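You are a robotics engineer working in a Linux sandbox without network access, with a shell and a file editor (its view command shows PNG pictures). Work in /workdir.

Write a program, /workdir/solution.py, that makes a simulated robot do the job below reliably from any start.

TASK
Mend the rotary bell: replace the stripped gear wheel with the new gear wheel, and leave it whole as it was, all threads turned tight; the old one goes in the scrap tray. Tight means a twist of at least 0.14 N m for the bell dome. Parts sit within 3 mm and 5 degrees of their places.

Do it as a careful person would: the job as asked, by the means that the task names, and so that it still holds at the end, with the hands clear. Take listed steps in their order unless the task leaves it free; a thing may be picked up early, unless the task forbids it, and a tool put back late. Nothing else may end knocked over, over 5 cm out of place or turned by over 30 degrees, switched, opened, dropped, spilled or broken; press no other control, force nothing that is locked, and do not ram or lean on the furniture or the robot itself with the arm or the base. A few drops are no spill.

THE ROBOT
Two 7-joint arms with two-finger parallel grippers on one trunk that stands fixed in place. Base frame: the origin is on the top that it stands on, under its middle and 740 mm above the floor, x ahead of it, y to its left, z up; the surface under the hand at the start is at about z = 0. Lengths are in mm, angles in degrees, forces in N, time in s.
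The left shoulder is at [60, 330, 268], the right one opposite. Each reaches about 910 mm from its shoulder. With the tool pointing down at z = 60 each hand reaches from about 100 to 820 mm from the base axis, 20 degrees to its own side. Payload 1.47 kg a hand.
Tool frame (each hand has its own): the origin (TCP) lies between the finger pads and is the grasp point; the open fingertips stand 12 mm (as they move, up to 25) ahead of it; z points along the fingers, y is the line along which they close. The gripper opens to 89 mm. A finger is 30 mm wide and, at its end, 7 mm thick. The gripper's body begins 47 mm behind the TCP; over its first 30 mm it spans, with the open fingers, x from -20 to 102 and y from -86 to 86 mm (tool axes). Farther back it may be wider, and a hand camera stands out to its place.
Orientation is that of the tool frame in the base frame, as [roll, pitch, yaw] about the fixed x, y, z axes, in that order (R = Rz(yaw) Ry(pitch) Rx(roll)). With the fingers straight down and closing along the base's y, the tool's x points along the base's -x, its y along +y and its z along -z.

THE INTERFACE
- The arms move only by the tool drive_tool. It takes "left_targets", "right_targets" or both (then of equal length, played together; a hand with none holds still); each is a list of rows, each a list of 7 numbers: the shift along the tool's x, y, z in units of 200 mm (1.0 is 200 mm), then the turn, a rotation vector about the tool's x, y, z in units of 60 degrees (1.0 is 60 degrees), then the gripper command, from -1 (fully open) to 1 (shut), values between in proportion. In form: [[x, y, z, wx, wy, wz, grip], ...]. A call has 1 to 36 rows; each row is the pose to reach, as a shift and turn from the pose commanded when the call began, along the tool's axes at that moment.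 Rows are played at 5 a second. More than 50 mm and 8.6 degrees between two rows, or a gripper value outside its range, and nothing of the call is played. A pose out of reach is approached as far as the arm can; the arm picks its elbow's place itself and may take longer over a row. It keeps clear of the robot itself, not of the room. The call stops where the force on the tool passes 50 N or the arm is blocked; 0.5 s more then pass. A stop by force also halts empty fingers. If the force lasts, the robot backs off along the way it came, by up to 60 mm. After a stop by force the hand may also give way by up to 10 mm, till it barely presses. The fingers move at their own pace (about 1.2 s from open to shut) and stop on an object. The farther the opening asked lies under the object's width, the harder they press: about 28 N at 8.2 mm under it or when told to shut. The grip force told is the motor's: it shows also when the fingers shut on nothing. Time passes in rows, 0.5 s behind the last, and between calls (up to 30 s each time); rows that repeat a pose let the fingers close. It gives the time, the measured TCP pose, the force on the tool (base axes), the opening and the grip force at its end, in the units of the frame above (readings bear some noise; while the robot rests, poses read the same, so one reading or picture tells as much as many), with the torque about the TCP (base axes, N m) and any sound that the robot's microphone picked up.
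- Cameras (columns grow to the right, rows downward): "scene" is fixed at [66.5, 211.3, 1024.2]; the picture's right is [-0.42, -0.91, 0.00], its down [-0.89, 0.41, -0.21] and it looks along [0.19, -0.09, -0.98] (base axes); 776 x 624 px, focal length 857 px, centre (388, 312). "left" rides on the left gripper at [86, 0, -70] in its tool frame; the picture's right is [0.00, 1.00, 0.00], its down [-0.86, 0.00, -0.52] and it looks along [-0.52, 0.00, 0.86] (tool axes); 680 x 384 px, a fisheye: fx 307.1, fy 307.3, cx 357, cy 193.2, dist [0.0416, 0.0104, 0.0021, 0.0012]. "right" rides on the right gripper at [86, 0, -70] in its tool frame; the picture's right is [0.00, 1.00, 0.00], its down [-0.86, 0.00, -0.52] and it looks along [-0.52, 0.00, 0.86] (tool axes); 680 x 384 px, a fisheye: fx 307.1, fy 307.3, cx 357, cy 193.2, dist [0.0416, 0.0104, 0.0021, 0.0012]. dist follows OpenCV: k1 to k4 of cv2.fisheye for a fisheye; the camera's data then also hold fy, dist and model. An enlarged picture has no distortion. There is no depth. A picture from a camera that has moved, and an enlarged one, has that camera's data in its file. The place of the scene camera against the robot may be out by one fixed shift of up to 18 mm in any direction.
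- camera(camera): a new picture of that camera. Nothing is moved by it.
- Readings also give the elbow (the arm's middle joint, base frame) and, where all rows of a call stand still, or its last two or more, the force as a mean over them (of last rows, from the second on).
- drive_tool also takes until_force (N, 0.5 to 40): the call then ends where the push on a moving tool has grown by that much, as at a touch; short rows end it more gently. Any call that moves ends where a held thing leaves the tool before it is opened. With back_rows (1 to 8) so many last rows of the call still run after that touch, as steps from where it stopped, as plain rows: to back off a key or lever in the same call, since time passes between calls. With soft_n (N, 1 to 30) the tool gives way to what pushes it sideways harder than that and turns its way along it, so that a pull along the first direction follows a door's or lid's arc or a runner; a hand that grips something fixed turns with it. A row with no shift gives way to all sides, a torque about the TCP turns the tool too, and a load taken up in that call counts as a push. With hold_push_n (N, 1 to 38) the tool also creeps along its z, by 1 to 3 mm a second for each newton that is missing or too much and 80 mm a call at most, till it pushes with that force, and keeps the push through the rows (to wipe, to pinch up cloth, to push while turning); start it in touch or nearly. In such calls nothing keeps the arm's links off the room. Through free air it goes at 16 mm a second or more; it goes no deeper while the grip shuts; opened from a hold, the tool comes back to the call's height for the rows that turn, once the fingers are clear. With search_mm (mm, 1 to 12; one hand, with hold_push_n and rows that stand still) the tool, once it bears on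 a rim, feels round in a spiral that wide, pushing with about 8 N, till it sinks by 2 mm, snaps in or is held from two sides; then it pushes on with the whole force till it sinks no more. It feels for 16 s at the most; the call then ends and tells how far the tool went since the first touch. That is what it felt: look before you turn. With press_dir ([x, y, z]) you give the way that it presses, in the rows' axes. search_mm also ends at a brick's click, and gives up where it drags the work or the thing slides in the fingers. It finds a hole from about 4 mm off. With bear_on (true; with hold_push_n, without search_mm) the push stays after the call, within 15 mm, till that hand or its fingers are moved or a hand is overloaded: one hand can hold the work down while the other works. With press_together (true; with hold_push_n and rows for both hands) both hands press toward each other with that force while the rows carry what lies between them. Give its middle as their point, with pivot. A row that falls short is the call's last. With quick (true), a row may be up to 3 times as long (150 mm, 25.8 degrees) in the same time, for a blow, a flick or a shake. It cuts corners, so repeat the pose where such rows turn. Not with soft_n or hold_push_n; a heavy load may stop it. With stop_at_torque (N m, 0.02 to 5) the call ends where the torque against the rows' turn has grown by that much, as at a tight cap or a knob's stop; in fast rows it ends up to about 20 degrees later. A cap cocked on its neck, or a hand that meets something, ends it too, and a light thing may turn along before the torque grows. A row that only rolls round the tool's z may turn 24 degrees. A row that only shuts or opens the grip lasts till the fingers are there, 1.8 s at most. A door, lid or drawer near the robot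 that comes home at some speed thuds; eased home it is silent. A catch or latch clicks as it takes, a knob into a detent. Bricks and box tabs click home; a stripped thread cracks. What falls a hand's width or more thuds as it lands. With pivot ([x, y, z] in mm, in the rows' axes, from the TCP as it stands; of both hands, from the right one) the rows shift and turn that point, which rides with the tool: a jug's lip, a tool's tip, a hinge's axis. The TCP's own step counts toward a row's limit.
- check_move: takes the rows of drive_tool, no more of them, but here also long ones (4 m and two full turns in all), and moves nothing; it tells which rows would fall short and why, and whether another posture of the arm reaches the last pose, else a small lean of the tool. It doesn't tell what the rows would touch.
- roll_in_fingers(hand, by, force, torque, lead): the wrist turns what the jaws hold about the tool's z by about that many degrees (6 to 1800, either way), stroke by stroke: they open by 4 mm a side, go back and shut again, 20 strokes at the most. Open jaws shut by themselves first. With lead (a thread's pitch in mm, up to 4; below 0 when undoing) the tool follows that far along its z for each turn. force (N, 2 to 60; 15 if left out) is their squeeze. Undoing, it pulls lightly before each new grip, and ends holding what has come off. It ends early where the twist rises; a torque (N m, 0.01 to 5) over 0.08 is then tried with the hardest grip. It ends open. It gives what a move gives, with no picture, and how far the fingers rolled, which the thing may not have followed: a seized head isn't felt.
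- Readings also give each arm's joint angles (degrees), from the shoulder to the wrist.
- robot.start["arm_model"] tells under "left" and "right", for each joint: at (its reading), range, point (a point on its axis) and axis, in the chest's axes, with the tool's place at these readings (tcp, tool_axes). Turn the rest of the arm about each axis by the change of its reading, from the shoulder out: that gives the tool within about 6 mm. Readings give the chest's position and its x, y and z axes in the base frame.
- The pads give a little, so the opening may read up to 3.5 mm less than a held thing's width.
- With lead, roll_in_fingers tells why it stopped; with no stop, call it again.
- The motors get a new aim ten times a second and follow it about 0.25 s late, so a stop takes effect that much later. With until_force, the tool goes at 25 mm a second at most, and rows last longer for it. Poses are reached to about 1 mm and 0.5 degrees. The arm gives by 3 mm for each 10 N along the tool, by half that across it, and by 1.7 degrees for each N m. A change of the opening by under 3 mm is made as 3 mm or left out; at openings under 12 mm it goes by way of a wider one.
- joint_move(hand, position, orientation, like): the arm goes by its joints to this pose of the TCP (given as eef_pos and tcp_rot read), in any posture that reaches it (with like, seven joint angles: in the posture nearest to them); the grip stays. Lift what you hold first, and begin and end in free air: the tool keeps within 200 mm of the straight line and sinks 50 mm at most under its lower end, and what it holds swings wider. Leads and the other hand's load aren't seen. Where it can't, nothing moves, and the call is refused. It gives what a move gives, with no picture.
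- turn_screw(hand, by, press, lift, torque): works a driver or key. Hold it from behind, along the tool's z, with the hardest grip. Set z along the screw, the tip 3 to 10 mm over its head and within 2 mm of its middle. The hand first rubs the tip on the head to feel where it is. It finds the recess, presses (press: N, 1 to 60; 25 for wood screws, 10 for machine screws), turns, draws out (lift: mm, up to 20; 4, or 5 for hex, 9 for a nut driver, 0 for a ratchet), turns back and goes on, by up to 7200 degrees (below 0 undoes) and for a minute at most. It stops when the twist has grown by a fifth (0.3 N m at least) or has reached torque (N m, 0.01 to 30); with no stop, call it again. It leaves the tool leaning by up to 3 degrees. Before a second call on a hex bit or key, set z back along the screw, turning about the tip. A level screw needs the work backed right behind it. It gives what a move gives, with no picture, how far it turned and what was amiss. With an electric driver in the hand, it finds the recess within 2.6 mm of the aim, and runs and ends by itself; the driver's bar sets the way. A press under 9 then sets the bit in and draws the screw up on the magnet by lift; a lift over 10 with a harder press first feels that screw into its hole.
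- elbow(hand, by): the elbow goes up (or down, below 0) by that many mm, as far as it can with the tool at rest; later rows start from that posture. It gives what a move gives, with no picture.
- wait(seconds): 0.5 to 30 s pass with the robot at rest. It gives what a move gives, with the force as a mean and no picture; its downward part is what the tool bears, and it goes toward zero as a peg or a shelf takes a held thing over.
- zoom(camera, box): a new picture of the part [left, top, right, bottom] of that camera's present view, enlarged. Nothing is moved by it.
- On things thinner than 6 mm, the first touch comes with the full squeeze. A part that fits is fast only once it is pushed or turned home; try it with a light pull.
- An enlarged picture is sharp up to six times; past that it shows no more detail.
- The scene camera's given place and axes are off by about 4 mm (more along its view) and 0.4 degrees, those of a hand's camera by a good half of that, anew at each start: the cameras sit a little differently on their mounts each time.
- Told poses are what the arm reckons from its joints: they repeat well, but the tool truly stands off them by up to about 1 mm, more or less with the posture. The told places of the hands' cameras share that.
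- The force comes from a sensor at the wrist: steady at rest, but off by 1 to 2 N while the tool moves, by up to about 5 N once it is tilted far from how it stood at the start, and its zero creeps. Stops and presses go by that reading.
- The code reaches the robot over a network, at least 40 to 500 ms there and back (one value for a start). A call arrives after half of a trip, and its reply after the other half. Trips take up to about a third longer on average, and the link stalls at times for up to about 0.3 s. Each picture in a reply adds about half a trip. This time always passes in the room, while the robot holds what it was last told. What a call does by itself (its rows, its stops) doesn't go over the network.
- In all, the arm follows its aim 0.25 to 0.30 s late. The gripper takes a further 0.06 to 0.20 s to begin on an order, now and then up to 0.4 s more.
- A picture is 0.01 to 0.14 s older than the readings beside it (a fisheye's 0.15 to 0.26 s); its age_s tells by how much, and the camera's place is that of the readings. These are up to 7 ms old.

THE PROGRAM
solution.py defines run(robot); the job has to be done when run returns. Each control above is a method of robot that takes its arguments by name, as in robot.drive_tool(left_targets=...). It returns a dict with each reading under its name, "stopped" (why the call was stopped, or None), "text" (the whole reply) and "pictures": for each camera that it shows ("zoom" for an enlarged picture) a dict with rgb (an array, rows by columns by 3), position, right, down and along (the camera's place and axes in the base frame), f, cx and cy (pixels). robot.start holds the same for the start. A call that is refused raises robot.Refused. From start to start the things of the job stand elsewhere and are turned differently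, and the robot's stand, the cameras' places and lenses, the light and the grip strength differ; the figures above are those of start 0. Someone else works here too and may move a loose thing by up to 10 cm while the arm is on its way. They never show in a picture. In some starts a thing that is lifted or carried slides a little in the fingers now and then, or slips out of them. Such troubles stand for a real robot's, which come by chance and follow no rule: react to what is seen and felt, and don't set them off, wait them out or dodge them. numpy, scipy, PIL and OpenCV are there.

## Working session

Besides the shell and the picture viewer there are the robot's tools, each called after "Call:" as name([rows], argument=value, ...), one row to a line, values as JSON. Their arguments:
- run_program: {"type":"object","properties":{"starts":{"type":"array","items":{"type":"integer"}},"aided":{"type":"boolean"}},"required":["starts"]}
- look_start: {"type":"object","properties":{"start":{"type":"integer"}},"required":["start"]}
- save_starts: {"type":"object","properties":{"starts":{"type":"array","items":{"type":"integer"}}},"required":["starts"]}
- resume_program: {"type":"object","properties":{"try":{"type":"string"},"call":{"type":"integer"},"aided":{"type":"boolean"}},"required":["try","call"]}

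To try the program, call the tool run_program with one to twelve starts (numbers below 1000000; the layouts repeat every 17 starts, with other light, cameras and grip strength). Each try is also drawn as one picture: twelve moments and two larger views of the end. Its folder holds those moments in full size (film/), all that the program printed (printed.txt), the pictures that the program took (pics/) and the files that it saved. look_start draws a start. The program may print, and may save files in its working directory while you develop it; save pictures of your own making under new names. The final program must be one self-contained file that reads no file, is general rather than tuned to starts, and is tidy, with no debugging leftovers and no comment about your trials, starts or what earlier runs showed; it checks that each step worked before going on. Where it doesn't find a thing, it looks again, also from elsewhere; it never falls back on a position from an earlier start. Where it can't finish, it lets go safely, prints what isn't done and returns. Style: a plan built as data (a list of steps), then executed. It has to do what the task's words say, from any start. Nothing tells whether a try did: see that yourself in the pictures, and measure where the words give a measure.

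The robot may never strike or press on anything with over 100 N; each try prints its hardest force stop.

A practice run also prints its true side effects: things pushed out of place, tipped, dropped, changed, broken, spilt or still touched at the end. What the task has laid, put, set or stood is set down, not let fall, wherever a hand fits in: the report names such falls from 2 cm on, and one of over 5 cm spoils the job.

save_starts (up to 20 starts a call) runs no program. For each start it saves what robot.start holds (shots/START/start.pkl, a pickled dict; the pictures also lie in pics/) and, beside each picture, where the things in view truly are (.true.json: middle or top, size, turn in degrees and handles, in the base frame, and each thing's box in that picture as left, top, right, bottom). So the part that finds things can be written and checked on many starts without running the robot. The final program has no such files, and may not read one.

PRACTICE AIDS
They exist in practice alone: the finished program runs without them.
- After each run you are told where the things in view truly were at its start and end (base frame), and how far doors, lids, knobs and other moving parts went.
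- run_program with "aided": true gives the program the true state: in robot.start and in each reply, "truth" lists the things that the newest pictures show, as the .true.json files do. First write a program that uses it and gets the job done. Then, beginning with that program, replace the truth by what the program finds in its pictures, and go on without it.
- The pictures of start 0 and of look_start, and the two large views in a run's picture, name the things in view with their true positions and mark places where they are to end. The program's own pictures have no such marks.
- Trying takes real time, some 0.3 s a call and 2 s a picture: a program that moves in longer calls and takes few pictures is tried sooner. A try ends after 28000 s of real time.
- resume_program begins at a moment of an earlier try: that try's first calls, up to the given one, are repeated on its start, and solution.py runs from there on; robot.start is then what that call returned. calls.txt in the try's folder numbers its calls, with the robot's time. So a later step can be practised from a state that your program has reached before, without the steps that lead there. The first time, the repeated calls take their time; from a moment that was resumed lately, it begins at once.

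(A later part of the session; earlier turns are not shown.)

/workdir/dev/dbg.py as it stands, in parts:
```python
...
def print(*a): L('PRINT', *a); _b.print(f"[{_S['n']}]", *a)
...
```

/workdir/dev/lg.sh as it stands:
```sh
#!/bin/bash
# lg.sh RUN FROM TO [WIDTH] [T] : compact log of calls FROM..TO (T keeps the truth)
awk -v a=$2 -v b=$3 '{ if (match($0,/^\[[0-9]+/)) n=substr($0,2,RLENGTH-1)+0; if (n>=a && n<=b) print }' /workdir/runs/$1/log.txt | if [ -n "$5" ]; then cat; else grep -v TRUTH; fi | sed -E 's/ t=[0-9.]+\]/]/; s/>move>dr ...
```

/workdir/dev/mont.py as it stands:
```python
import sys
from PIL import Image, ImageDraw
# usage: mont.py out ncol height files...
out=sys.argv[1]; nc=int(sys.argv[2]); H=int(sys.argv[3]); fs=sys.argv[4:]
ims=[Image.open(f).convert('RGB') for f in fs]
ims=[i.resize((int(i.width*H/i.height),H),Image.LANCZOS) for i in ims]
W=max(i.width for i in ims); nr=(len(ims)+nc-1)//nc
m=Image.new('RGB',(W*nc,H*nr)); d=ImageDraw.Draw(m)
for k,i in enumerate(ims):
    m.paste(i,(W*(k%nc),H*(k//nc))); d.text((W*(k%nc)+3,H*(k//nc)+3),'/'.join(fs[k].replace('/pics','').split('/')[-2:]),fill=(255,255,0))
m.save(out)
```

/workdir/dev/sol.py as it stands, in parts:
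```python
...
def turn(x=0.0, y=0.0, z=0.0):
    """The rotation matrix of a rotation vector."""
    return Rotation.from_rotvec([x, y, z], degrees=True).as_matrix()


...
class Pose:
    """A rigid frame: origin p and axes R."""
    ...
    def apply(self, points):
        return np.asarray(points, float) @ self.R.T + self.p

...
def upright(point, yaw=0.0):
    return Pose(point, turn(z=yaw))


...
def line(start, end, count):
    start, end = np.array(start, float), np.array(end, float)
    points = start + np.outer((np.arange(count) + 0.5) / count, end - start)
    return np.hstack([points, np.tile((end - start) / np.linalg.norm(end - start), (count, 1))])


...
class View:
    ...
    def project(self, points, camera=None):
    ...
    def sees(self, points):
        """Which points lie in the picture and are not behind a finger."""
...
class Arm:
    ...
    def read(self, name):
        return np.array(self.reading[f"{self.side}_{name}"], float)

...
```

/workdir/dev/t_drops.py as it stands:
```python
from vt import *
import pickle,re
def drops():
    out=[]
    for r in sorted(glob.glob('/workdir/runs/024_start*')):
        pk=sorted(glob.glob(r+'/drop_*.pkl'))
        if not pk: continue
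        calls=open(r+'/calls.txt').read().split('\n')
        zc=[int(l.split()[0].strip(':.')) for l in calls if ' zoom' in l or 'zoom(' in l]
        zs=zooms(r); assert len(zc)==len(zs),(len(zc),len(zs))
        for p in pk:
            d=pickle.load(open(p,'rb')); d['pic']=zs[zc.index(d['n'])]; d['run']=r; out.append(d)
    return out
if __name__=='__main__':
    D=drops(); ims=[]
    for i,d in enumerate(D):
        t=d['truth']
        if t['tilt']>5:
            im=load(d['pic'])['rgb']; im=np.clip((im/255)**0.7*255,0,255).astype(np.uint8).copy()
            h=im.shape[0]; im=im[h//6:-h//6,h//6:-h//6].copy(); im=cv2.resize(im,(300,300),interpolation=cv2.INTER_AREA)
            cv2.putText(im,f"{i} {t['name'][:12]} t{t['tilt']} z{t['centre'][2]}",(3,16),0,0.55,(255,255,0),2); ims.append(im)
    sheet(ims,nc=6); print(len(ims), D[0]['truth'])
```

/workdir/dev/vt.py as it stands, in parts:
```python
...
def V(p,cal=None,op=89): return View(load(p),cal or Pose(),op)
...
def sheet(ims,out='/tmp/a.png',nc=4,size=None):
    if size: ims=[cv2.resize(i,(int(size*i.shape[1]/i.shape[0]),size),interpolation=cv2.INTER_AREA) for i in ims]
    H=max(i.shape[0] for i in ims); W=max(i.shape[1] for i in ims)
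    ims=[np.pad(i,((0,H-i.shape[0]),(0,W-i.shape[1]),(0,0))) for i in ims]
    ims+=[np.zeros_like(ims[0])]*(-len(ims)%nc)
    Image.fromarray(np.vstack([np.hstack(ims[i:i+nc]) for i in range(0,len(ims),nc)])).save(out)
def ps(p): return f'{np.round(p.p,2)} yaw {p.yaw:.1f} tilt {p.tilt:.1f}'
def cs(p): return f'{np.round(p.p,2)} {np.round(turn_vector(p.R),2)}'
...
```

Call:
run_program(starts=[16,101,102,103,104,105,106,107,108,109,110,111], aided=true)

```text
start 16: the program ran to its end; ended at 583 s after 349 calls; force stops 0; side effects: none; picture: runs/025_start16/film.png
truly, at the start (base frame, mm): new gear wheel middle [181.0, 42.0, 6.0], turned -90.0 degrees; bell dome middle [268.0, 70.0, 74.0], turned -90.0 degrees; bell scrap top [315.0, -65.0, 4.0], turned -144.0 degrees; scrap tray middle [315.0, -65.0, 13.0], turned -144.0 degrees; bell parts board middle [338.0, 240.0, 10.0], turned -90.0 degrees; bell leaflet middle [543.0, 98.0, 133.0], turned -85.0 degrees; thumb lever middle [246.0, 86.0, 56.0], turned to -0.0 degrees (shut 0.0, open 24.0); blue plug middle [337.0, -238.0, 6.0], turned 90.0 degrees; blue plug middle [337.0, -302.0, 6.0], turned 90.0 degrees; blue lead middle [238.0, -270.0, 3.0]; black plug middle [337.0, -348.0, 6.0], turned 90.0 degrees; black plug middle [337.0, -412.0, 6.0], turned 90.0 degrees; black lead middle [237.0, -380.0, 3.0]; pedal ball race middle [278.0, 600.0, 23.0], turned -90.0 degrees
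truly, at the end (base frame, mm): new gear wheel middle [268.0, 55.0, 61.0], turned -21.0 degrees; bell striker middle [268.0, 70.0, 64.0], turned -90.0 degrees; retaining collar middle [268.0, 70.0, 75.0], turned -92.0 degrees; bell dome middle [268.0, 70.0, 74.0], turned 44.0 degrees; stripped gear wheel middle [316.0, -65.0, 10.0], turned -60.0 degrees; bell scrap top [315.0, -65.0, 4.0], turned -144.0 degrees; thumb lever middle [246.0, 86.0, 56.0], turned to -0.0 degrees (shut 0.0, open 24.0); scrap tray middle [315.0, -65.0, 13.0], turned -144.0 degrees; bell parts board middle [338.0, 239.0, 10.0], turned -90.0 degrees; bell leaflet middle [543.0, 98.0, 133.0], turned -85.0 degrees; white plug middle [337.0, -457.0, 6.0], turned 90.0 degrees; black plug middle [337.0, -412.0, 6.0], turned 90.0 degrees; black lead middle [237.0, -380.0, 3.0]; black plug middle [337.0, -348.0, 6.0], turned 90.0 degrees; blue plug middle [337.0, -302.0, 6.0], turned 90.0 degrees; blue plug middle [337.0, -238.0, 6.0], turned 90.0 degrees
truly, parts that move: thumb lever turns from 0 (shut) to 24 (open) degrees: -0 at the start, -0 to -0 on the way, -0 at the end
[200] fit the new gear wheel: the new gear wheel is not seen in the fingers
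[203] fit the new gear wheel: the new gear wheel is not seen in the fingers
[349] The bell is mended.
calls 349 t 582.7

start 101: the program ran to its end; ended at 642 s after 353 calls; force stops 0; side effects: none; picture: runs/025_start101/film.png
truly, at the start (base frame, mm): new gear wheel middle [181.0, 42.0, 6.0], turned -90.0 degrees; bell dome middle [268.0, 70.0, 74.0], turned -90.0 degrees; bell scrap top [315.0, -65.0, 4.0], turned -144.0 degrees; bell parts board middle [338.0, 240.0, 10.0], turned -90.0 degrees; bell leaflet middle [542.0, 98.0, 133.0], turned -85.0 degrees; thumb lever middle [246.0, 86.0, 56.0], turned to -0.0 degrees (shut 0.0, open 24.0); scrap tray middle [315.0, -65.0, 13.0], turned -144.0 degrees; blue plug middle [337.0, -238.0, 6.0], turned 90.0 degrees; blue plug middle [337.0, -302.0, 6.0], turned 90.0 degrees; blue lead middle [238.0, -270.0, 3.0]; black plug middle [337.0, -348.0, 6.0], turned 90.0 degrees; black plug middle [337.0, -412.0, 6.0], turned 90.0 degrees; black lead middle [238.0, -380.0, 3.0]
truly, at the end (base frame, mm): new gear wheel middle [268.0, 56.0, 61.0], turned -21.0 degrees; bell striker middle [268.0, 70.0, 64.0], turned -90.0 degrees; retaining collar middle [268.0, 70.0, 75.0], turned -90.0 degrees; bell dome middle [268.0, 70.0, 74.0], turned 2.0 degrees; stripped gear wheel middle [314.0, -65.0, 10.0], turned -60.0 degrees; bell scrap top [315.0, -65.0, 4.0], turned -144.0 degrees; thumb lever middle [246.0, 86.0, 56.0], turned to -0.0 degrees (shut 0.0, open 24.0); scrap tray middle [315.0, -65.0, 13.0], turned -144.0 degrees; bell parts board middle [338.0, 239.0, 10.0], turned -90.0 degrees; bell leaflet middle [542.0, 98.0, 133.0], turned -85.0 degrees; white plug middle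 [337.0, -457.0, 6.0], turned 90.0 degrees; black plug middle [337.0, -412.0, 6.0], turned 90.0 degrees; black lead middle [238.0, -380.0, 3.0]; black plug middle [337.0, -348.0, 6.0], turned 90.0 degrees; blue plug middle [337.0, -302.0, 6.0], turned 90.0 degrees; blue plug middle [337.0, -238.0, 6.0], turned 90.0 degrees
truly, parts that move: thumb lever turns from 0 (shut) to 24 (open) degrees: -0 at the start, -0 to -0 on the way, -0 at the end
[353] The bell is mended.
calls 353 t 641.4

start 102: the program ran to its end; ended at 451 s after 239 calls; force stops 0; side effects: none; picture: runs/025_start102/film.png
truly, at the start (base frame, mm): new gear wheel middle [189.0, 12.0, 6.0], turned -35.0 degrees; bell dome middle [318.0, 120.0, 74.0], turned -90.0 degrees; bell scrap top [278.0, -78.0, 4.0], turned 83.0 degrees; scrap tray middle [278.0, -78.0, 13.0], turned 83.0 degrees; blue plug middle [387.0, -188.0, 6.0], turned 90.0 degrees; thumb lever middle [296.0, 136.0, 56.0], turned to -0.0 degrees (shut 0.0, open 24.0); bell leaflet middle [584.0, 202.0, 133.0], turned -100.0 degrees; bell parts board middle [388.0, 290.0, 10.0], turned -90.0 degrees; blue plug middle [387.0, -252.0, 6.0], turned 90.0 degrees; blue lead middle [288.0, -220.0, 3.0]; black plug middle [387.0, -298.0, 6.0], turned 90.0 degrees; black lead middle [288.0, -330.0, 3.0]; black plug middle [387.0, -362.0, 6.0], turned 90.0 degrees
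truly, at the end (base frame, mm): new gear wheel middle [189.0, 12.0, 6.0], turned -35.0 degrees; bell striker middle [404.0, 402.0, 9.0], turned 54.0 degrees; retaining collar middle [388.0, 280.0, 14.0], turned -90.0 degrees; bell dome middle [203.0, 110.0, 14.0], turned -139.0 degrees; stripped gear wheel middle [318.0, 105.0, 61.0], turned -91.0 degrees; bell scrap top [278.0, -78.0, 4.0], turned 83.0 degrees; blue plug middle [387.0, -188.0, 6.0], turned 90.0 degrees; blue lead middle [288.0, -220.0, 3.0]; scrap tray middle [278.0, -78.0, 13.0], turned 83.0 degrees; blue plug middle [387.0, -252.0, 6.0], turned 90.0 degrees; black plug middle [387.0, -298.0, 6.0], turned 90.0 degrees; black lead middle [288.0, -330.0, 3.0]; black plug middle [387.0, -362.0, 6.0], turned 90.0 degrees; white plug middle [387.0, -407.0, 6.0], turned 90.0 degrees; thumb lever middle [296.0, 136.0, 56.0], turned to -0.0 degrees (shut 0.0, open 24.0)
truly, parts that move: thumb lever turns from 0 (shut) to 24 (open) degrees: -0 at the start, -0 to -0 on the way, -0 at the end
[137] put the striker on its peg: the part slipped out of the fingers
[162] put the striker on its peg: the striker is nowhere to be seen
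[188] put the striker on its peg: the striker is nowhere to be seen
[213] put the striker on its peg: the striker is nowhere to be seen
[239] put the striker on its peg: the striker is nowhere to be seen
[239] Not done: put the striker on its peg; measure the gear's pin; put the stripped gear wheel in the scrap tray; fit the new gear wheel; put the striker back; put the collar back; snap the collar home; start the dome on its thread; turn the dome tight; take the hand clear
calls 239 t 449.5

start 103: the program ran to its end; ended at 532 s after 329 calls; force stops 0; side effects: none; picture: runs/025_start103/film.png
truly, at the start (base frame, mm): new gear wheel middle [408.0, 33.0, 6.0], turned -35.0 degrees; bell dome middle [318.0, 170.0, 74.0], turned -90.0 degrees; bell scrap top [207.0, 149.0, 4.0], turned 43.0 degrees; bell leaflet middle [605.0, 295.0, 133.0], turned -90.0 degrees; bell parts board middle [388.0, 340.0, 10.0], turned -90.0 degrees; thumb lever middle [296.0, 186.0, 56.0], turned to -0.0 degrees (shut 0.0, open 24.0); blue plug middle [387.0, -138.0, 6.0], turned 90.0 degrees; scrap tray middle [207.0, 149.0, 13.0], turned 43.0 degrees; blue lead middle [288.0, -170.0, 3.0]; blue plug middle [387.0, -202.0, 6.0], turned 90.0 degrees; black plug middle [387.0, -248.0, 6.0], turned 90.0 degrees; pedal ball race middle [328.0, 700.0, 23.0], turned -90.0 degrees; pedal ball race middle [265.0, 693.0, 23.0], turned -90.0 degrees
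truly, at the end (base frame, mm): new gear wheel middle [318.0, 156.0, 61.0], turned -34.0 degrees; bell striker middle [318.0, 170.0, 64.0], turned -90.0 degrees; retaining collar middle [318.0, 170.0, 75.0], turned -90.0 degrees; bell dome middle [318.0, 170.0, 74.0], turned 46.0 degrees; stripped gear wheel middle [208.0, 142.0, 10.0], turned -135.0 degrees; bell scrap top [207.0, 149.0, 4.0], turned 43.0 degrees; thumb lever middle [296.0, 186.0, 56.0], turned to -0.0 degrees (shut 0.0, open 24.0); scrap tray middle [207.0, 149.0, 13.0], turned 43.0 degrees; bell parts board middle [389.0, 340.0, 10.0], turned -91.0 degrees; bell leaflet middle [605.0, 295.0, 133.0], turned -90.0 degrees; white plug middle [387.0, -357.0, 6.0], turned 90.0 degrees; blue plug middle [387.0, -138.0, 6.0], turned 90.0 degrees; black lead middle [288.0, -280.0, 3.0]; black plug middle [387.0, -312.0, 6.0], turned 90.0 degrees; blue lead middle [288.0, -170.0, 3.0]; black plug middle [387.0, -248.0, 6.0], turned 90.0 degrees
truly, parts that move: thumb lever turns from 0 (shut) to 24 (open) degrees: -0 at the start, -0 to -0 on the way, -0 at the end
[329] The bell is mended.
calls 329 t 532.4

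start 104: the program ran to its end; ended at 580 s after 336 calls; force stops 0; side effects: none; picture: runs/025_start104/film.png
truly, at the start (base frame, mm): new gear wheel middle [184.0, 115.0, 6.0], turned -156.0 degrees; bell dome middle [318.0, 170.0, 74.0], turned -90.0 degrees; bell scrap top [205.0, 33.0, 4.0], turned 166.0 degrees; bell parts board middle [388.0, 340.0, 10.0], turned -90.0 degrees; bell leaflet middle [577.0, 280.0, 133.0], turned -81.0 degrees; thumb lever middle [296.0, 186.0, 56.0], turned to -0.0 degrees (shut 0.0, open 24.0); pedal ball race middle [328.0, 700.0, 23.0], turned -90.0 degrees; pedal ball race middle [265.0, 693.0, 23.0], turned -90.0 degrees; scrap tray middle [205.0, 33.0, 13.0], turned 166.0 degrees; pedal reflector middle [328.0, 770.0, 40.0], turned -90.0 degrees; blue plug middle [387.0, -138.0, 6.0], turned 90.0 degrees; pedal parts board middle [293.0, 755.0, 13.0], turned -90.0 degrees; blue lead middle [288.0, -170.0, 3.0]; pedal reflector middle [328.0, 820.0, 40.0], turned 90.0 degrees; end plate middle [263.0, 785.0, 24.0], turned -90.0 degrees; blue plug middle [387.0, -202.0, 6.0], turned 90.0 degrees
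truly, at the end (base frame, mm): new gear wheel middle [318.0, 156.0, 61.0], turned -145.0 degrees; retaining collar middle [318.0, 170.0, 75.0], turned -137.0 degrees; bell dome middle [318.0, 170.0, 74.0], turned 44.0 degrees; stripped gear wheel middle [207.0, 32.0, 10.0], turned -104.0 degrees; bell scrap top [205.0, 33.0, 4.0], turned 166.0 degrees; thumb lever middle [296.0, 186.0, 56.0], turned to -0.0 degrees (shut 0.0, open 24.0); scrap tray middle [205.0, 33.0, 13.0], turned 166.0 degrees; bell parts board middle [389.0, 340.0, 10.0], turned -90.0 degrees; bell leaflet middle [577.0, 280.0, 133.0], turned -81.0 degrees; white plug middle [387.0, -357.0, 6.0], turned 90.0 degrees; blue plug middle [387.0, -138.0, 6.0], turned 90.0 degrees; black lead middle [287.0, -280.0, 3.0]; black plug middle [387.0, -312.0, 6.0], turned 90.0 degrees; blue lead middle [288.0, -170.0, 3.0]; black plug middle [387.0, -248.0, 6.0], turned 90.0 degrees; blue plug middle [387.0, -202.0, 6.0], turned 90.0 degrees
truly, parts that move: thumb lever turns from 0 (shut) to 24 (open) degrees: -0 at the start, -0 to -0 on the way, -0 at the end
[336] The bell is mended.
calls 336 t 579.5

start 105: the program ran to its end; ended at 639 s after 384 calls; force stops 0; side effects: none; picture: runs/025_start105/film.png
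truly, at the start (base frame, mm): new gear wheel middle [103.0, -21.0, 6.0], turned 50.0 degrees; bell dome middle [268.0, 70.0, 74.0], turned -90.0 degrees; bell scrap top [328.0, -100.0, 4.0], turned -90.0 degrees; scrap tray middle [328.0, -100.0, 13.0], turned -90.0 degrees; blue plug middle [337.0, -238.0, 6.0], turned 90.0 degrees; blue plug middle [337.0, -302.0, 6.0], turned 90.0 degrees; bell leaflet middle [551.0, 98.0, 133.0], turned -88.0 degrees; bell parts board middle [338.0, 240.0, 10.0], turned -90.0 degrees; black plug middle [337.0, -348.0, 6.0], turned 90.0 degrees; thumb lever middle [246.0, 86.0, 56.0], turned to -0.0 degrees (shut 0.0, open 24.0); blue lead middle [238.0, -270.0, 3.0]; black plug middle [337.0, -412.0, 6.0], turned 90.0 degrees; black lead middle [237.0, -380.0, 3.0]; white plug middle [337.0, -457.0, 6.0], turned 90.0 degrees
truly, at the end (base frame, mm): new gear wheel middle [268.0, 56.0, 61.0], turned -23.0 degrees; bell striker middle [268.0, 70.0, 64.0], turned -90.0 degrees; retaining collar middle [268.0, 70.0, 75.0], turned -89.0 degrees; bell dome middle [268.0, 70.0, 74.0], turned 50.0 degrees; stripped gear wheel middle [327.0, -101.0, 10.0], turned -15.0 degrees; bell scrap top [328.0, -100.0, 4.0], turned -90.0 degrees; thumb lever middle [246.0, 86.0, 56.0], turned to -0.0 degrees (shut 0.0, open 24.0); scrap tray middle [328.0, -100.0, 13.0], turned -90.0 degrees; bell parts board middle [339.0, 239.0, 10.0], turned -90.0 degrees; bell leaflet middle [551.0, 98.0, 133.0], turned -88.0 degrees; white plug middle [337.0, -457.0, 6.0], turned 90.0 degrees; black plug middle [337.0, -412.0, 6.0], turned 90.0 degrees; black lead middle [237.0, -380.0, 3.0]; black plug middle [337.0, -348.0, 6.0], turned 90.0 degrees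; blue plug middle [337.0, -302.0, 6.0], turned 90.0 degrees; blue plug middle [337.0, -238.0, 6.0], turned 90.0 degrees
truly, parts that move: thumb lever turns from 0 (shut) to 24 (open) degrees: -0 at the start, -0 to -0 on the way, -0 at the end
[384] The bell is mended.
calls 384 t 638.6

start 106: the program ran to its end; ended at 638 s after 378 calls; force stops 0; side effects: none; picture: runs/025_start106/film.png
truly, at the start (base frame, mm): new gear wheel middle [224.0, 11.0, 6.0], turned -27.0 degrees; bell dome middle [318.0, 20.0, 74.0], turned -90.0 degrees; bell scrap top [393.0, -22.0, 4.0], turned -85.0 degrees; thumb lever middle [296.0, 36.0, 56.0], turned to -0.0 degrees (shut 0.0, open 24.0); bell leaflet middle [577.0, 123.0, 133.0], turned -92.0 degrees; bell parts board middle [388.0, 190.0, 10.0], turned -90.0 degrees; scrap tray middle [393.0, -22.0, 13.0], turned -85.0 degrees; blue plug middle [387.0, -288.0, 6.0], turned 90.0 degrees; blue lead middle [288.0, -320.0, 3.0]; blue plug middle [387.0, -352.0, 6.0], turned 90.0 degrees; black plug middle [387.0, -398.0, 6.0], turned 90.0 degrees
truly, at the end (base frame, mm): new gear wheel middle [318.0, 5.0, 61.0], turned -21.0 degrees; bell striker middle [318.0, 20.0, 64.0], turned -90.0 degrees; retaining collar middle [318.0, 20.0, 75.0], turned -88.0 degrees; bell dome middle [318.0, 20.0, 74.0], turned 132.0 degrees; stripped gear wheel middle [394.0, -22.0, 10.0], turned -107.0 degrees; bell scrap top [393.0, -22.0, 4.0], turned -85.0 degrees; thumb lever middle [296.0, 36.0, 56.0], turned to -0.0 degrees (shut 0.0, open 24.0); scrap tray middle [393.0, -22.0, 13.0], turned -85.0 degrees; bell parts board middle [388.0, 190.0, 10.0], turned -90.0 degrees; bell leaflet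 middle [577.0, 123.0, 133.0], turned -92.0 degrees; black lead middle [287.0, -430.0, 3.0]; white plug middle [387.0, -507.0, 6.0], turned 90.0 degrees; black plug middle [387.0, -462.0, 6.0], turned 90.0 degrees; black plug middle [387.0, -398.0, 6.0], turned 90.0 degrees; blue lead middle [288.0, -320.0, 3.0]; blue plug middle [387.0, -352.0, 6.0], turned 90.0 degrees
truly, parts that move: thumb lever turns from 0 (shut) to 24 (open) degrees: -0 at the start, -0 to -0 on the way, -0 at the end
[248] put the striker back: the part slipped out of the fingers
[378] The bell is mended.
calls 378 t 637.7

start 107: the program ran to its end; ended at 604 s after 341 calls; force stops 0; side effects: none; picture: runs/025_start107/film.png
truly, at the start (base frame, mm): new gear wheel middle [340.0, -18.0, 6.0], turned 114.0 degrees; bell dome middle [268.0, 70.0, 74.0], turned -90.0 degrees; bell scrap top [213.0, -90.0, 4.0], turned 144.0 degrees; bell parts board middle [338.0, 240.0, 10.0], turned -90.0 degrees; bell leaflet middle [546.0, 29.0, 133.0], turned -93.0 degrees; thumb lever middle [246.0, 86.0, 56.0], turned to -0.0 degrees (shut 0.0, open 24.0); blue plug middle [337.0, -238.0, 6.0], turned 90.0 degrees; scrap tray middle [213.0, -90.0, 13.0], turned 144.0 degrees; blue plug middle [337.0, -302.0, 6.0], turned 90.0 degrees; blue lead middle [238.0, -270.0, 3.0]
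truly, at the end (base frame, mm): new gear wheel middle [268.0, 55.0, 61.0], turned 104.0 degrees; bell dome middle [268.0, 70.0, 74.0], turned 46.0 degrees; stripped gear wheel middle [213.0, -92.0, 10.0], turned -121.0 degrees; bell scrap top [213.0, -90.0, 4.0], turned 144.0 degrees; thumb lever middle [246.0, 86.0, 56.0], turned to -0.0 degrees (shut 0.0, open 24.0); scrap tray middle [213.0, -90.0, 13.0], turned 144.0 degrees; bell parts board middle [336.0, 239.0, 10.0], turned -89.0 degrees; bell leaflet middle [546.0, 29.0, 133.0], turned -93.0 degrees; white plug middle [337.0, -457.0, 6.0], turned 90.0 degrees; black plug middle [337.0, -412.0, 6.0], turned 90.0 degrees; black lead middle [238.0, -380.0, 3.0]; black plug middle [337.0, -348.0, 6.0], turned 90.0 degrees; blue plug middle [337.0, -302.0, 6.0], turned 90.0 degrees; blue plug middle [337.0, -238.0, 6.0], turned 90.0 degrees; blue lead middle [238.0, -270.0, 3.0]
truly, parts that move: thumb lever turns from 0 (shut) to 24 (open) degrees: -0 at the start, -0 to -0 on the way, -0 at the end
[341] The bell is mended.
calls 341 t 603.6

start 108: the program ran to its end; ended at 557 s after 362 calls; force stops 0; side effects: none; picture: runs/025_start108/film.png
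truly, at the start (base frame, mm): new gear wheel middle [265.0, -40.0, 6.0], turned 26.0 degrees; bell dome middle [268.0, 170.0, 74.0], turned -90.0 degrees; bell scrap top [145.0, -14.0, 4.0], turned -96.0 degrees; bell leaflet middle [554.0, 225.0, 133.0], turned -88.0 degrees; bell parts board middle [338.0, 340.0, 10.0], turned -90.0 degrees; thumb lever middle [246.0, 186.0, 56.0], turned to -0.0 degrees (shut 0.0, open 24.0); blue plug middle [337.0, -138.0, 6.0], turned 90.0 degrees; blue plug middle [337.0, -202.0, 6.0], turned 90.0 degrees; scrap tray middle [145.0, -14.0, 13.0], turned -96.0 degrees; blue lead middle [238.0, -170.0, 3.0]
truly, at the end (base frame, mm): new gear wheel middle [268.0, 156.0, 61.0], turned 21.0 degrees; bell dome middle [268.0, 170.0, 74.0], turned 38.0 degrees; stripped gear wheel middle [147.0, -18.0, 10.0], turned -15.0 degrees; bell scrap top [145.0, -14.0, 4.0], turned -96.0 degrees; thumb lever middle [246.0, 186.0, 56.0], turned to -0.0 degrees (shut 0.0, open 24.0); bell parts board middle [338.0, 339.0, 10.0], turned -90.0 degrees; scrap tray middle [145.0, -14.0, 13.0], turned -96.0 degrees; bell leaflet middle [554.0, 225.0, 133.0], turned -88.0 degrees; white plug middle [337.0, -357.0, 6.0], turned 90.0 degrees; black plug middle [337.0, -312.0, 6.0], turned 90.0 degrees; blue plug middle [337.0, -138.0, 6.0], turned 90.0 degrees; black lead middle [238.0, -280.0, 3.0]; blue lead middle [238.0, -170.0, 3.0]; black plug middle [337.0, -248.0, 6.0], turned 90.0 degrees; blue plug middle [337.0, -202.0, 6.0], turned 90.0 degrees
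truly, parts that move: thumb lever turns from 0 (shut) to 24 (open) degrees: -0 at the start, -0 to -0 on the way, -0 at the end
[362] The bell is mended.
calls 362 t 557.1

start 109: the program ran to its end; ended at 541 s after 347 calls; force stops 0; side effects: none; picture: runs/025_start109/film.png
truly, at the start (base frame, mm): new gear wheel middle [376.0, -73.0, 6.0], turned 9.0 degrees; bell dome middle [318.0, 20.0, 74.0], turned -90.0 degrees; bell scrap top [187.0, -157.0, 4.0], turned 50.0 degrees; thumb lever middle [296.0, 36.0, 56.0], turned to -0.0 degrees (shut 0.0, open 24.0); bell leaflet middle [550.0, 69.0, 133.0], turned -93.0 degrees; bell parts board middle [388.0, 190.0, 10.0], turned -90.0 degrees; blue plug middle [387.0, -288.0, 6.0], turned 90.0 degrees; scrap tray middle [187.0, -157.0, 13.0], turned 50.0 degrees; blue lead middle [288.0, -320.0, 3.0]; blue plug middle [387.0, -352.0, 6.0], turned 90.0 degrees; black plug middle [387.0, -398.0, 6.0], turned 90.0 degrees; black lead middle [287.0, -430.0, 3.0]
truly, at the end (base frame, mm): new gear wheel middle [318.0, 5.0, 61.0], turned 7.0 degrees; bell dome middle [318.0, 20.0, 74.0], turned 100.0 degrees; stripped gear wheel middle [186.0, -161.0, 10.0], turned -45.0 degrees; bell scrap top [187.0, -157.0, 4.0], turned 50.0 degrees; thumb lever middle [296.0, 36.0, 56.0], turned to -0.0 degrees (shut 0.0, open 24.0); bell leaflet middle [550.0, 69.0, 133.0], turned -93.0 degrees; bell parts board middle [388.0, 189.0, 10.0], turned -90.0 degrees; scrap tray middle [187.0, -157.0, 13.0], turned 50.0 degrees; black lead middle [287.0, -430.0, 3.0]; white plug middle [387.0, -507.0, 6.0], turned 90.0 degrees; black plug middle [387.0, -462.0, 6.0], turned 90.0 degrees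; black plug middle [387.0, -398.0, 6.0], turned 90.0 degrees; blue lead middle [288.0, -320.0, 3.0]; blue plug middle [387.0, -352.0, 6.0], turned 90.0 degrees; blue plug middle [387.0, -288.0, 6.0], turned 90.0 degrees
truly, parts that move: thumb lever turns from 0 (shut) to 24 (open) degrees: -0 at the start, -0 to -0 on the way, -0 at the end
[347] The bell is mended.
calls 347 t 541.4

start 110: the program ran to its end; ended at 650 s after 353 calls; force stops 0; side effects: none; picture: runs/025_start110/film.png
truly, at the start (base frame, mm): new gear wheel middle [218.0, 23.0, 6.0], turned 6.0 degrees; bell dome middle [318.0, 120.0, 74.0], turned -90.0 degrees; bell scrap top [261.0, -98.0, 4.0], turned -61.0 degrees; blue plug middle [387.0, -188.0, 6.0], turned 90.0 degrees; scrap tray middle [261.0, -98.0, 13.0], turned -61.0 degrees; blue plug middle [387.0, -252.0, 6.0], turned 90.0 degrees; blue lead middle [288.0, -220.0, 3.0]; thumb lever middle [296.0, 136.0, 56.0], turned to -0.0 degrees (shut 0.0, open 24.0); black plug middle [387.0, -298.0, 6.0], turned 90.0 degrees; bell leaflet middle [576.0, 208.0, 133.0], turned -96.0 degrees; bell parts board middle [388.0, 290.0, 10.0], turned -90.0 degrees; black lead middle [288.0, -330.0, 3.0]; black plug middle [387.0, -362.0, 6.0], turned 90.0 degrees; white plug middle [387.0, -407.0, 6.0], turned 90.0 degrees
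truly, at the end (base frame, mm): new gear wheel middle [318.0, 106.0, 61.0], turned 7.0 degrees; bell dome middle [318.0, 120.0, 74.0], turned 109.0 degrees; stripped gear wheel middle [262.0, -98.0, 10.0], turned -150.0 degrees; bell scrap top [261.0, -98.0, 4.0], turned -61.0 degrees; thumb lever middle [296.0, 136.0, 56.0], turned to -0.0 degrees (shut 0.0, open 24.0); bell parts board middle [388.0, 290.0, 10.0], turned -90.0 degrees; bell leaflet middle [576.0, 208.0, 133.0], turned -96.0 degrees; scrap tray middle [261.0, -98.0, 13.0], turned -61.0 degrees; white plug middle [387.0, -407.0, 6.0], turned 90.0 degrees; black lead middle [288.0, -330.0, 3.0]; black plug middle [387.0, -362.0, 6.0], turned 90.0 degrees; blue plug middle [387.0, -188.0, 6.0], turned 90.0 degrees; black plug middle [387.0, -298.0, 6.0], turned 90.0 degrees; blue lead middle [288.0, -220.0, 3.0]; blue plug middle [387.0, -252.0, 6.0], turned 90.0 degrees
truly, parts that move: thumb lever turns from 0 (shut) to 24 (open) degrees: -0 at the start, -0 to -0 on the way, -0 at the end
[353] The bell is mended.
calls 353 t 649.8

start 111: the program ran to its end; ended at 606 s after 347 calls; force stops 0; side effects: none; picture: runs/025_start111/film.png
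truly, at the start (base frame, mm): new gear wheel middle [330.0, -8.0, 6.0], turned 180.0 degrees; bell dome middle [318.0, 120.0, 74.0], turned -90.0 degrees; bell scrap top [409.0, 97.0, 4.0], turned 92.0 degrees; bell parts board middle [388.0, 290.0, 10.0], turned -90.0 degrees; blue plug middle [387.0, -188.0, 6.0], turned 90.0 degrees; blue plug middle [387.0, -252.0, 6.0], turned 90.0 degrees; thumb lever middle [296.0, 136.0, 56.0], turned to -0.0 degrees (shut 0.0, open 24.0); blue lead middle [288.0, -220.0, 3.0]; scrap tray middle [409.0, 97.0, 13.0], turned 92.0 degrees; bell leaflet middle [613.0, 100.0, 133.0], turned -89.0 degrees; pedal ball race middle [328.0, 650.0, 23.0], turned -90.0 degrees; black plug middle [387.0, -298.0, 6.0], turned 90.0 degrees; pedal ball race middle [265.0, 643.0, 23.0], turned -90.0 degrees; black lead middle [288.0, -330.0, 3.0]; pedal reflector middle [328.0, 720.0, 40.0], turned -90.0 degrees; black plug middle [387.0, -362.0, 6.0], turned 90.0 degrees
truly, at the end (base frame, mm): new gear wheel middle [318.0, 105.0, 61.0], turned -173.0 degrees; bell dome middle [318.0, 120.0, 74.0], turned 109.0 degrees; stripped gear wheel middle [407.0, 95.0, 10.0], turned 0.0 degrees; bell scrap top [409.0, 97.0, 4.0], turned 92.0 degrees; thumb lever middle [296.0, 136.0, 56.0], turned to -0.0 degrees (shut 0.0, open 24.0); scrap tray middle [409.0, 97.0, 13.0], turned 92.0 degrees; bell parts board middle [390.0, 289.0, 10.0], turned -90.0 degrees; bell leaflet middle [613.0, 100.0, 133.0], turned -89.0 degrees; white plug middle [387.0, -407.0, 6.0], turned 90.0 degrees; black lead middle [288.0, -330.0, 3.0]; black plug middle [387.0, -362.0, 6.0], turned 90.0 degrees; blue plug middle [387.0, -188.0, 6.0], turned 90.0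 degrees; black plug middle [387.0, -298.0, 6.0], turned 90.0 degrees; blue lead middle [288.0, -220.0, 3.0]; blue plug middle [387.0, -252.0, 6.0], turned 90.0 degrees
truly, parts that move: thumb lever turns from 0 (shut) to 24 (open) degrees: -0 at the start, -0 to -0 on the way, -0 at the end
[347] The bell is mended.
calls 347 t 606.3
```

```bash
cd /workdir; dev/lg.sh 025_start102 126 140 170 T | grep -v 'TRUTH \(bell dome\|stripped\|retain\|new\|scrap\|bell parts\)'; echo; dev/lg.sh 025_start106 236 262 170 T| grep -v 'TRUTH \(bell dome\|stripped\|retain\|new\|scrap\|bell parts\)'; echo; dev/lg.sh 025_start16 192 207 170 T | grep -v 'TRUTH \(bell dome\|stripped\|retain\|bell str\|scrap\|bell parts\)'; python3 dev/mont.py /tmp/a.png 4 400 runs/025_start16/fit_19[5-9]_*.jpg runs/025_start16/fit_20[0-6]_*.jpg
```

```text
[126] FIT sight striker [318. 120.45 54.85] yaw -89.8 tilt 0.0 score 0.88
[127] pick_up>mv 5 {uf 5} pos [317.8, 120.4, 97.8] yaw -89.9 F [0.0, -0.4, -0.1] Tz 0.01 op 28.8 0.1 
[128] pick_up>mv 4 {uf 4} pos [318.0, 120.0, 90.9] yaw -89.9 F [0.3, -0.2, 0.1] Tz 0.01 op 28.8 0.0 
[129] pick_up>centre_on>drive 2 pos [318.1, 119.9, 91.0] yaw -89.9 F [0.1, -0.2, -0.2] Tz 0.0 op 28.8 0.1 
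[130] pick_up>centre_on>drive 2 pos [318.1, 120.5, 92.2] yaw -89.6 F [-0.1, -0.2, -0.3] Tz 0.0 op 28.8 0.0 
[131] pick_up>centre_on>drive 2 pos [317.9, 120.6, 91.0] yaw -89.6 F [0.0, -0.2, -0.1] Tz 0.0 op 28.8 0.0 
[132] pick_up>grip 1 pos [317.9, 120.5, 91.1] yaw -89.6 F [0.1, -0.1, 0.4] Tz 0.01 op 16.0 24.4 
[133] pick_up>mv 14 pos [318.3, 120.9, 128.8] yaw -89.6 F [0.3, -0.1, -0.5] Tz 0.0 op 16.0 24.7 
[133] TRUTH bell striker [318.0, 120.0, 102.0] -90.0 0
[134] find_board>travel>mv 2 pos [317.5, 121.2, 142.0] yaw -89.6 F [0.3, 0.0, -0.4] Tz 0.0 op 16.0 24.9 
[134] TRUTH bell striker [318.0, 121.0, 115.0] -90.0 0
[135] find_board>travel>mv 7 pos [388.3, 304.2, 142.0] yaw -89.6 F [0.3, -0.2, -0.5] Tz 0.01 op 16.0 24.1 
[135] TRUTH bell striker [389.0, 304.0, 115.0] -90.0 0
[136] FIT sight_board board [387.51 289.42 -0.95] yaw 90.2 tilt 0.0 score 0.76
[137] find_seat>mv 2 pos [387.5, 333.8, 141.9] yaw -89.6 F [0.6, -0.4, 0.0] Tz 0.01 op 5.9 0.0 ['heard: thud', 'stopped in row 2: the held thing left the tool; the comman
[137] TRUTH bell striker [404.0, 402.0, 9.0] 54.0 180
[137] PRINT put the striker on its peg: the part slipped out of the fingers
[138] pick_up>grip 1 pos [387.5, 333.6, 141.8] yaw -89.6 F [0.2, -0.3, -0.1] Tz 0.0 op 28.0 0.1 
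[139] pick_up>travel>mv 8 pos [317.5, 120.2, 142.0] yaw -89.9 F [0.5, -0.3, -0.2] Tz 0.01 op 28.0 0.1 
[140] pick_up>mv 3 pos [318.3, 121.3, 128.2] yaw -89.8 F [-0.1, -0.1, 0.0] Tz 0.01 op 28.0 0.1 

[236] pick_up>travel>mv 3 pos [318.0, 6.0, 141.9] yaw -88.9 F [0.0, 0.0, 0.3] Tz 0.0 op 27.7 0.0 
[237] pick_up>travel>mv 8 pos [388.2, 235.4, 142.2] yaw -89.9 F [0.0, -0.4, 0.2] Tz 0.0 op 27.7 0.2 
[238] FIT sight striker [388.62 233.83 9.57] yaw -89.9 tilt 0.0 score 0.93
[239] pick_up>mv 5 pos [388.8, 233.8, 82.8] yaw -89.9 F [0.0, -0.1, 0.4] Tz 0.0 op 27.7 0.0 
[240] FIT sight striker [388.46 234.11 9.73] yaw -89.9 tilt 0.0 score 0.91
[241] pick_up>mv 5 {uf 5} pos [388.2, 233.8, 52.6] yaw -89.9 F [0.1, -0.2, 0.4] Tz 0.0 op 27.7 0.1 
[242] pick_up>mv 4 {uf 4} pos [388.1, 233.6, 46.1] yaw -89.9 F [0.0, -0.2, 0.4] Tz 0.01 op 27.7 0.1 
[243] pick_up>centre_on>drive 2 pos [389.3, 233.9, 46.1] yaw -89.9 F [0.0, -0.1, 0.5] Tz 0.0 op 27.7 0.1 
[244] pick_up>centre_on>drive 2 pos [388.3, 234.8, 46.1] yaw -89.9 F [0.0, -0.2, 0.6] Tz 0.0 op 27.7 0.1 
[245] pick_up>centre_on>drive 2 pos [388.3, 233.8, 46.3] yaw -89.9 F [0.1, -0.1, 0.2] Tz 0.0 op 27.7 0.0 
[246] pick_up>grip 1 pos [388.3, 233.8, 46.2] yaw -89.9 F [0.1, -0.1, 0.3] Tz 0.0 op 16.0 27.8 
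[247] pick_up>mv 8 pos [388.8, 233.9, 64.9] yaw -89.9 F [-0.2, -0.1, -0.1] Tz -0.01 op 16.0 27.0 
[247] TRUTH bell striker [389.0, 233.0, 38.0] -90.0 0
[248] find_seat>travel>mv 5 pos [388.5, 233.9, 123.3] yaw -89.9 F [-0.2, 0.0, 0.3] Tz -0.01 op 5.3 0.0 ['stopped in row 4: the held thing left the tool; the commanded pos
[248] TRUTH bell striker [388.0, 234.0, 19.0] -91.0 0
[248] PRINT put the striker back: the part slipped out of the fingers
[249] pick_up>grip 1 pos [388.6, 233.9, 123.2] yaw -89.9 F [0.1, -0.2, 0.1] Tz 0.0 op 28.0 0.2 
[250] pick_up>travel>mv 2 pos [387.7, 234.2, 141.9] yaw -89.9 F [0.0, -0.1, 0.0] Tz 0.0 op 28.0 0.0 
[251] pick_up>travel>mv 3 pos [388.8, 234.2, 142.1] yaw -89.9 F [0.0, -0.2, 0.1] Tz -0.01 op 28.0 0.1 
[252] FIT sight striker [388.17 234.19 9.77] yaw -91.0 tilt 0.0 score 0.93
[253] pick_up>mv 5 pos [387.7, 234.1, 82.7] yaw -89.9 F [-0.1, -0.1, 0.5] Tz 0.0 op 28.0 0.1 
[254] FIT sight striker [388.22 234.27 9.73] yaw -91.0 tilt 0.0 score 0.91
[255] pick_up>mv 5 {uf 5} pos [388.2, 233.9, 52.0] yaw -90.9 F [0.1, -0.1, 0.5] Tz -0.01 op 28.0 0.1 
[256] pick_up>mv 3 {uf 4} pos [388.8, 234.3, 46.3] yaw -90.9 F [-0.1, 0.0, 0.3] Tz 0.0 op 28.0 0.0 
[257] pick_up>centre_on>drive 2 pos [388.5, 234.5, 46.3] yaw -90.9 F [0.0, -0.1, 0.4] Tz 0.0 op 28.0 0.1 
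[258] pick_up>grip 1 pos [388.6, 234.5, 46.3] yaw -90.9 F [0.1, -0.1, 0.4] Tz 0.0 op 16.0 24.2 
[258] TRUTH bell striker [389.0, 234.0, 19.0] -91.0 1
[259] pick_up>mv 8 pos [388.0, 234.3, 64.8] yaw -90.9 F [-0.1, -0.3, -0.1] Tz -0.01 op 16.0 24.4 
[259] TRUTH bell striker [388.0, 234.0, 38.0] -91.0 1
[260] find_seat>travel>mv 5 pos [388.0, 234.6, 142.1] yaw -90.9 F [-0.1, 0.0, -0.1] Tz -0.01 op 16.0 24.3 
[260] TRUTH bell striker [388.0, 234.0, 115.0] -91.0 1
[261] find_seat>travel>mv 8 pos [317.0, 21.0, 141.8] yaw -89.7 F [-0.1, 0.1, -0.2] Tz -0.01 op 16.0 24.4 
[261] TRUTH bell striker [317.0, 20.0, 115.0] -90.0 1
[262] FIT sight_bell base [318.33 20.43 0. ] yaw -89.4 tilt 0.0 score 0.70

[192] pick_up>centre_on>drive 2 pos [180.8, 42.5, 30.1] yaw -165.0 F [-0.1, 0.1, -0.4] Tz 0.01 op 30.4 0.0 
[193] pick_up>grip 1 pos [180.8, 41.1, 31.2] yaw -165.0 F [-0.4, 0.0, -0.4] Tz 0.01 op 18.8 24.7 
[193] TRUTH new gear wheel [181.0, 41.0, 6.0] -91.0 0
[194] pick_up>mv 4 pos [180.6, 41.2, 38.2] yaw -165.0 F [-0.1, 0.3, -0.8] Tz 0.0 op 18.8 24.5 
[194] TRUTH new gear wheel [181.0, 41.0, 13.0] -91.0 0
[195] find_seat>travel>mv 7 pos [180.1, 41.8, 142.6] yaw -165.0 F [-0.3, -0.1, -0.7] Tz 0.0 op 18.8 24.1 
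[195] TRUTH new gear wheel [181.0, 42.0, 117.0] -91.0 0
[196] find_seat>travel>mv 4 pos [268.4, 69.8, 142.6] yaw -165.0 F [-0.1, 0.1, -0.7] Tz 0.0 op 18.8 24.0 
[196] TRUTH new gear wheel [269.0, 70.0, 117.0] -91.0 1
[197] find_seat>travel>swing 4 pos [268.3, 69.6, 142.4] yaw -89.7 F [0.0, -0.3, -0.4] Tz 0.01 op 18.8 24.2 
[197] TRUTH new gear wheel [268.0, 70.0, 117.0] -16.0 1
[198] find_seat>travel>mv 3 pos [267.2, 55.1, 142.4] yaw -89.7 F [-0.3, 0.0, -0.4] Tz 0.01 op 18.8 24.7 
[198] TRUTH new gear wheel [267.0, 55.0, 117.0] -16.0 1
[199] FIT sight_bell base [267.9 69.84 0. ] yaw -89.7 tilt 0.0 score 0.73
[200] FIT sight_in_hand gear [267.18 54.78 111.21] yaw 67.7 tilt 0.3 score 0.42
[200] FIT sight_in_hand gear [266.44 48.89 116.75] yaw 63.4 tilt 6.2 score 0.28
[200] PRINT fit the new gear wheel: the new gear wheel is not seen in the fingers
[201] find_seat>travel>mv 3 pos [267.3, 55.2, 142.4] yaw -89.7 F [-0.4, 0.2, -0.4] Tz 0.01 op 18.8 24.0 
[202] FIT sight_bell base [267.9 69.77 0. ] yaw -89.7 tilt 0.0 score 0.74
[203] FIT sight_in_hand gear [266.94 52.34 113.4 ] yaw 65.5 tilt 1.2 score 0.32
[203] FIT sight_in_hand gear [266.45 49.01 116.63] yaw 63.4 tilt 6.2 score 0.28
[203] PRINT fit the new gear wheel: the new gear wheel is not seen in the fingers
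[204] find_seat>travel>mv 3 pos [268.7, 55.3, 142.3] yaw -89.7 F [0.1, 0.1, -0.3] Tz 0.0 op 18.8 24.0 
[204] TRUTH new gear wheel [269.0, 55.0, 117.0] -16.0 1
[205] FIT sight_bell base [267.98 69.73 0. ] yaw -89.7 tilt 0.0 score 0.72
[206] FIT sight_in_hand gear [268.69 54.96 110.89] yaw 67.4 tilt 0.4 score 0.74
[206] GRASP new gear wheel [-0.16 0.97 31.54] -> [-0.12 0.12 31.4 ] lean [ 0.1 -0.2] turn [-0.1 -0. 1.4]
[207] lower>mv 4 {uf 6} pos [268.1, 55.3, 106.7] yaw -94.7 F [0.1, 0.2, -0.6] Tz 0.01 op 18.8 23.9 
[207] TRUTH new gear wheel [268.0, 55.0, 81.0] -21.0 0
```

View /tmp/a.png

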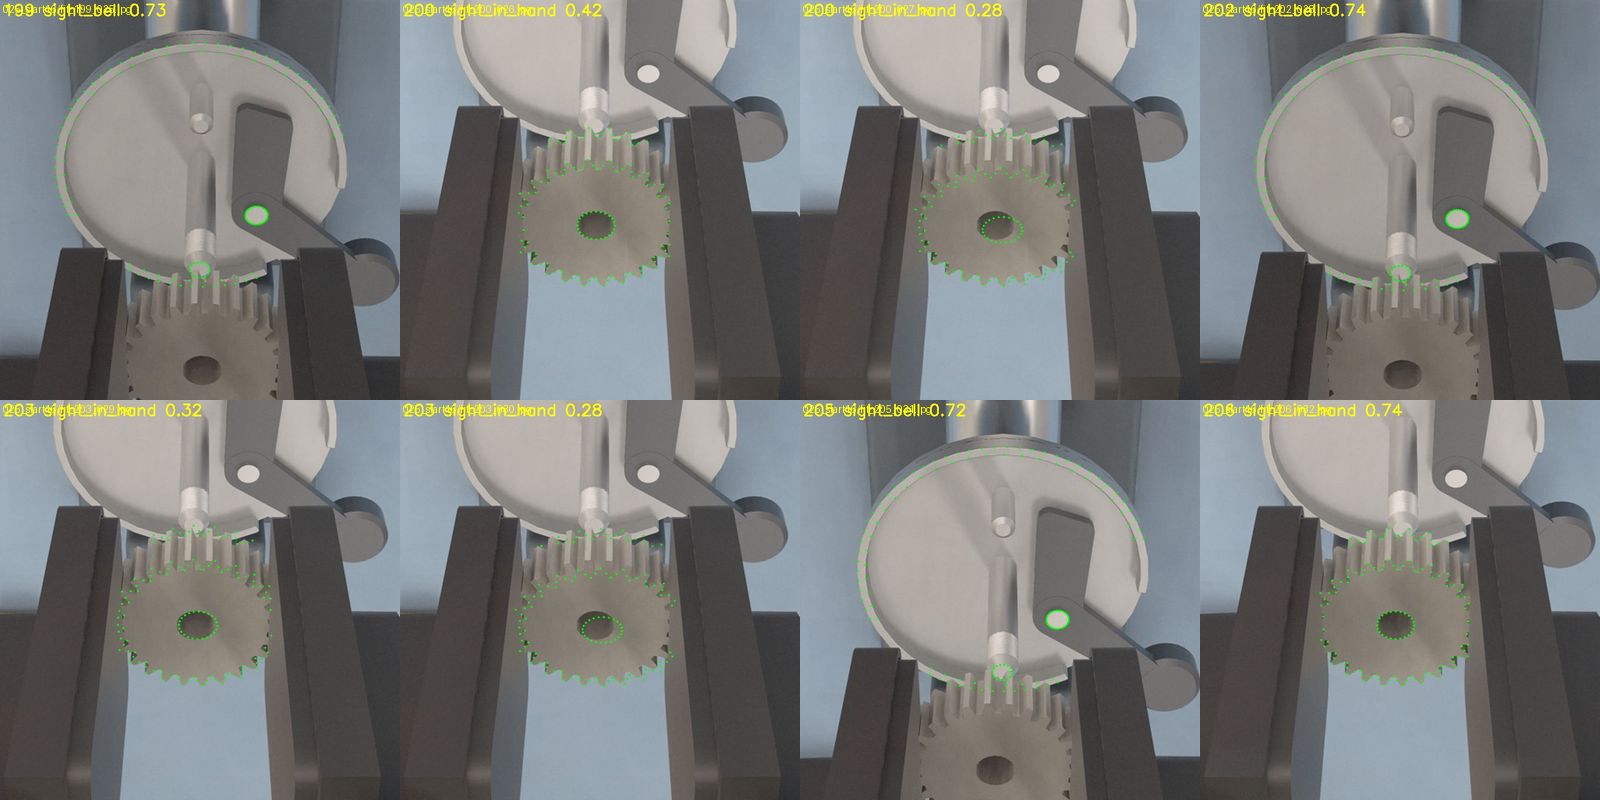

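```bash
cd /workdir/dev; cat > t_stand.py <<'E'
from t_drops import *
import re
r='/workdir/runs/025_start16'
log=open(r+'/log.txt').read()
m=re.findall(r'STATE cal \[(.*?)\] \[(.*?)\] bell \[(.*?)\] yaw (\S+)',log)[-1]
f=lambda s:np.array(s.split(),float)
cal=Pose(f(m[0]),turn(*f(m[1]))); bell=upright(f(m[2]),float(m[3])); print(cs(cal),ps(bell))
def box(x0,x1,y0,y1,z0,z1):
    c=np.array([[x,y,z] for x in(x0,x1) for y in(y0,y1) for z in(z0,z1)],float)
    return np.vstack([line(a,b,40)[:,:3] for i,a in enumerate(c) for b in c[i+1:] if (a!=b).sum()==1])
G=np.vstack([box(-62,78,-30,30,0,8),box(36,54,-20,20,8,48),box(-54,-36,-20,20,8,48)])
ims=[]
for p in sorted(glob.glob(r+'/pics/*_left.png'))[2:]:
    v=V(p,cal); c=v.project(bell.p+[0,0,20])
    if not v.sees(bell.p+[0,0,20]): continue
    S=5; h=75
    M=np.array([[S,0,S*(h-c[0])],[0,S,S*(h-c[1])]])
    im=cv2.warpAffine(np.clip((v.rgb/255)**0.55*255,0,255).astype(np.uint8),M,(2*h*S,2*h*S),flags=cv2.INTER_CUBIC)
    for a in v.project(bell.apply(G)):
        a=M@[*a,1]; cv2.circle(im,(int(a[0]),int(a[1])),1,(0,255,0),-1)
    ims.append(im); print(p[-14:],np.round(v.camera.p))
sheet(ims[:3],nc=3)
E
python3 t_stand.py
```

```text
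[ 1.2  -2.22 -2.29] [ 0.01 -0.09 -0.07] [267.67  69.8    0.  ] yaw -89.7 tilt 0.0
s/012_left.png [288.  41. 392.]
s/016_left.png [ 288. -159.  392.]
s/198_left.png [ 314. -141.  261.]
```

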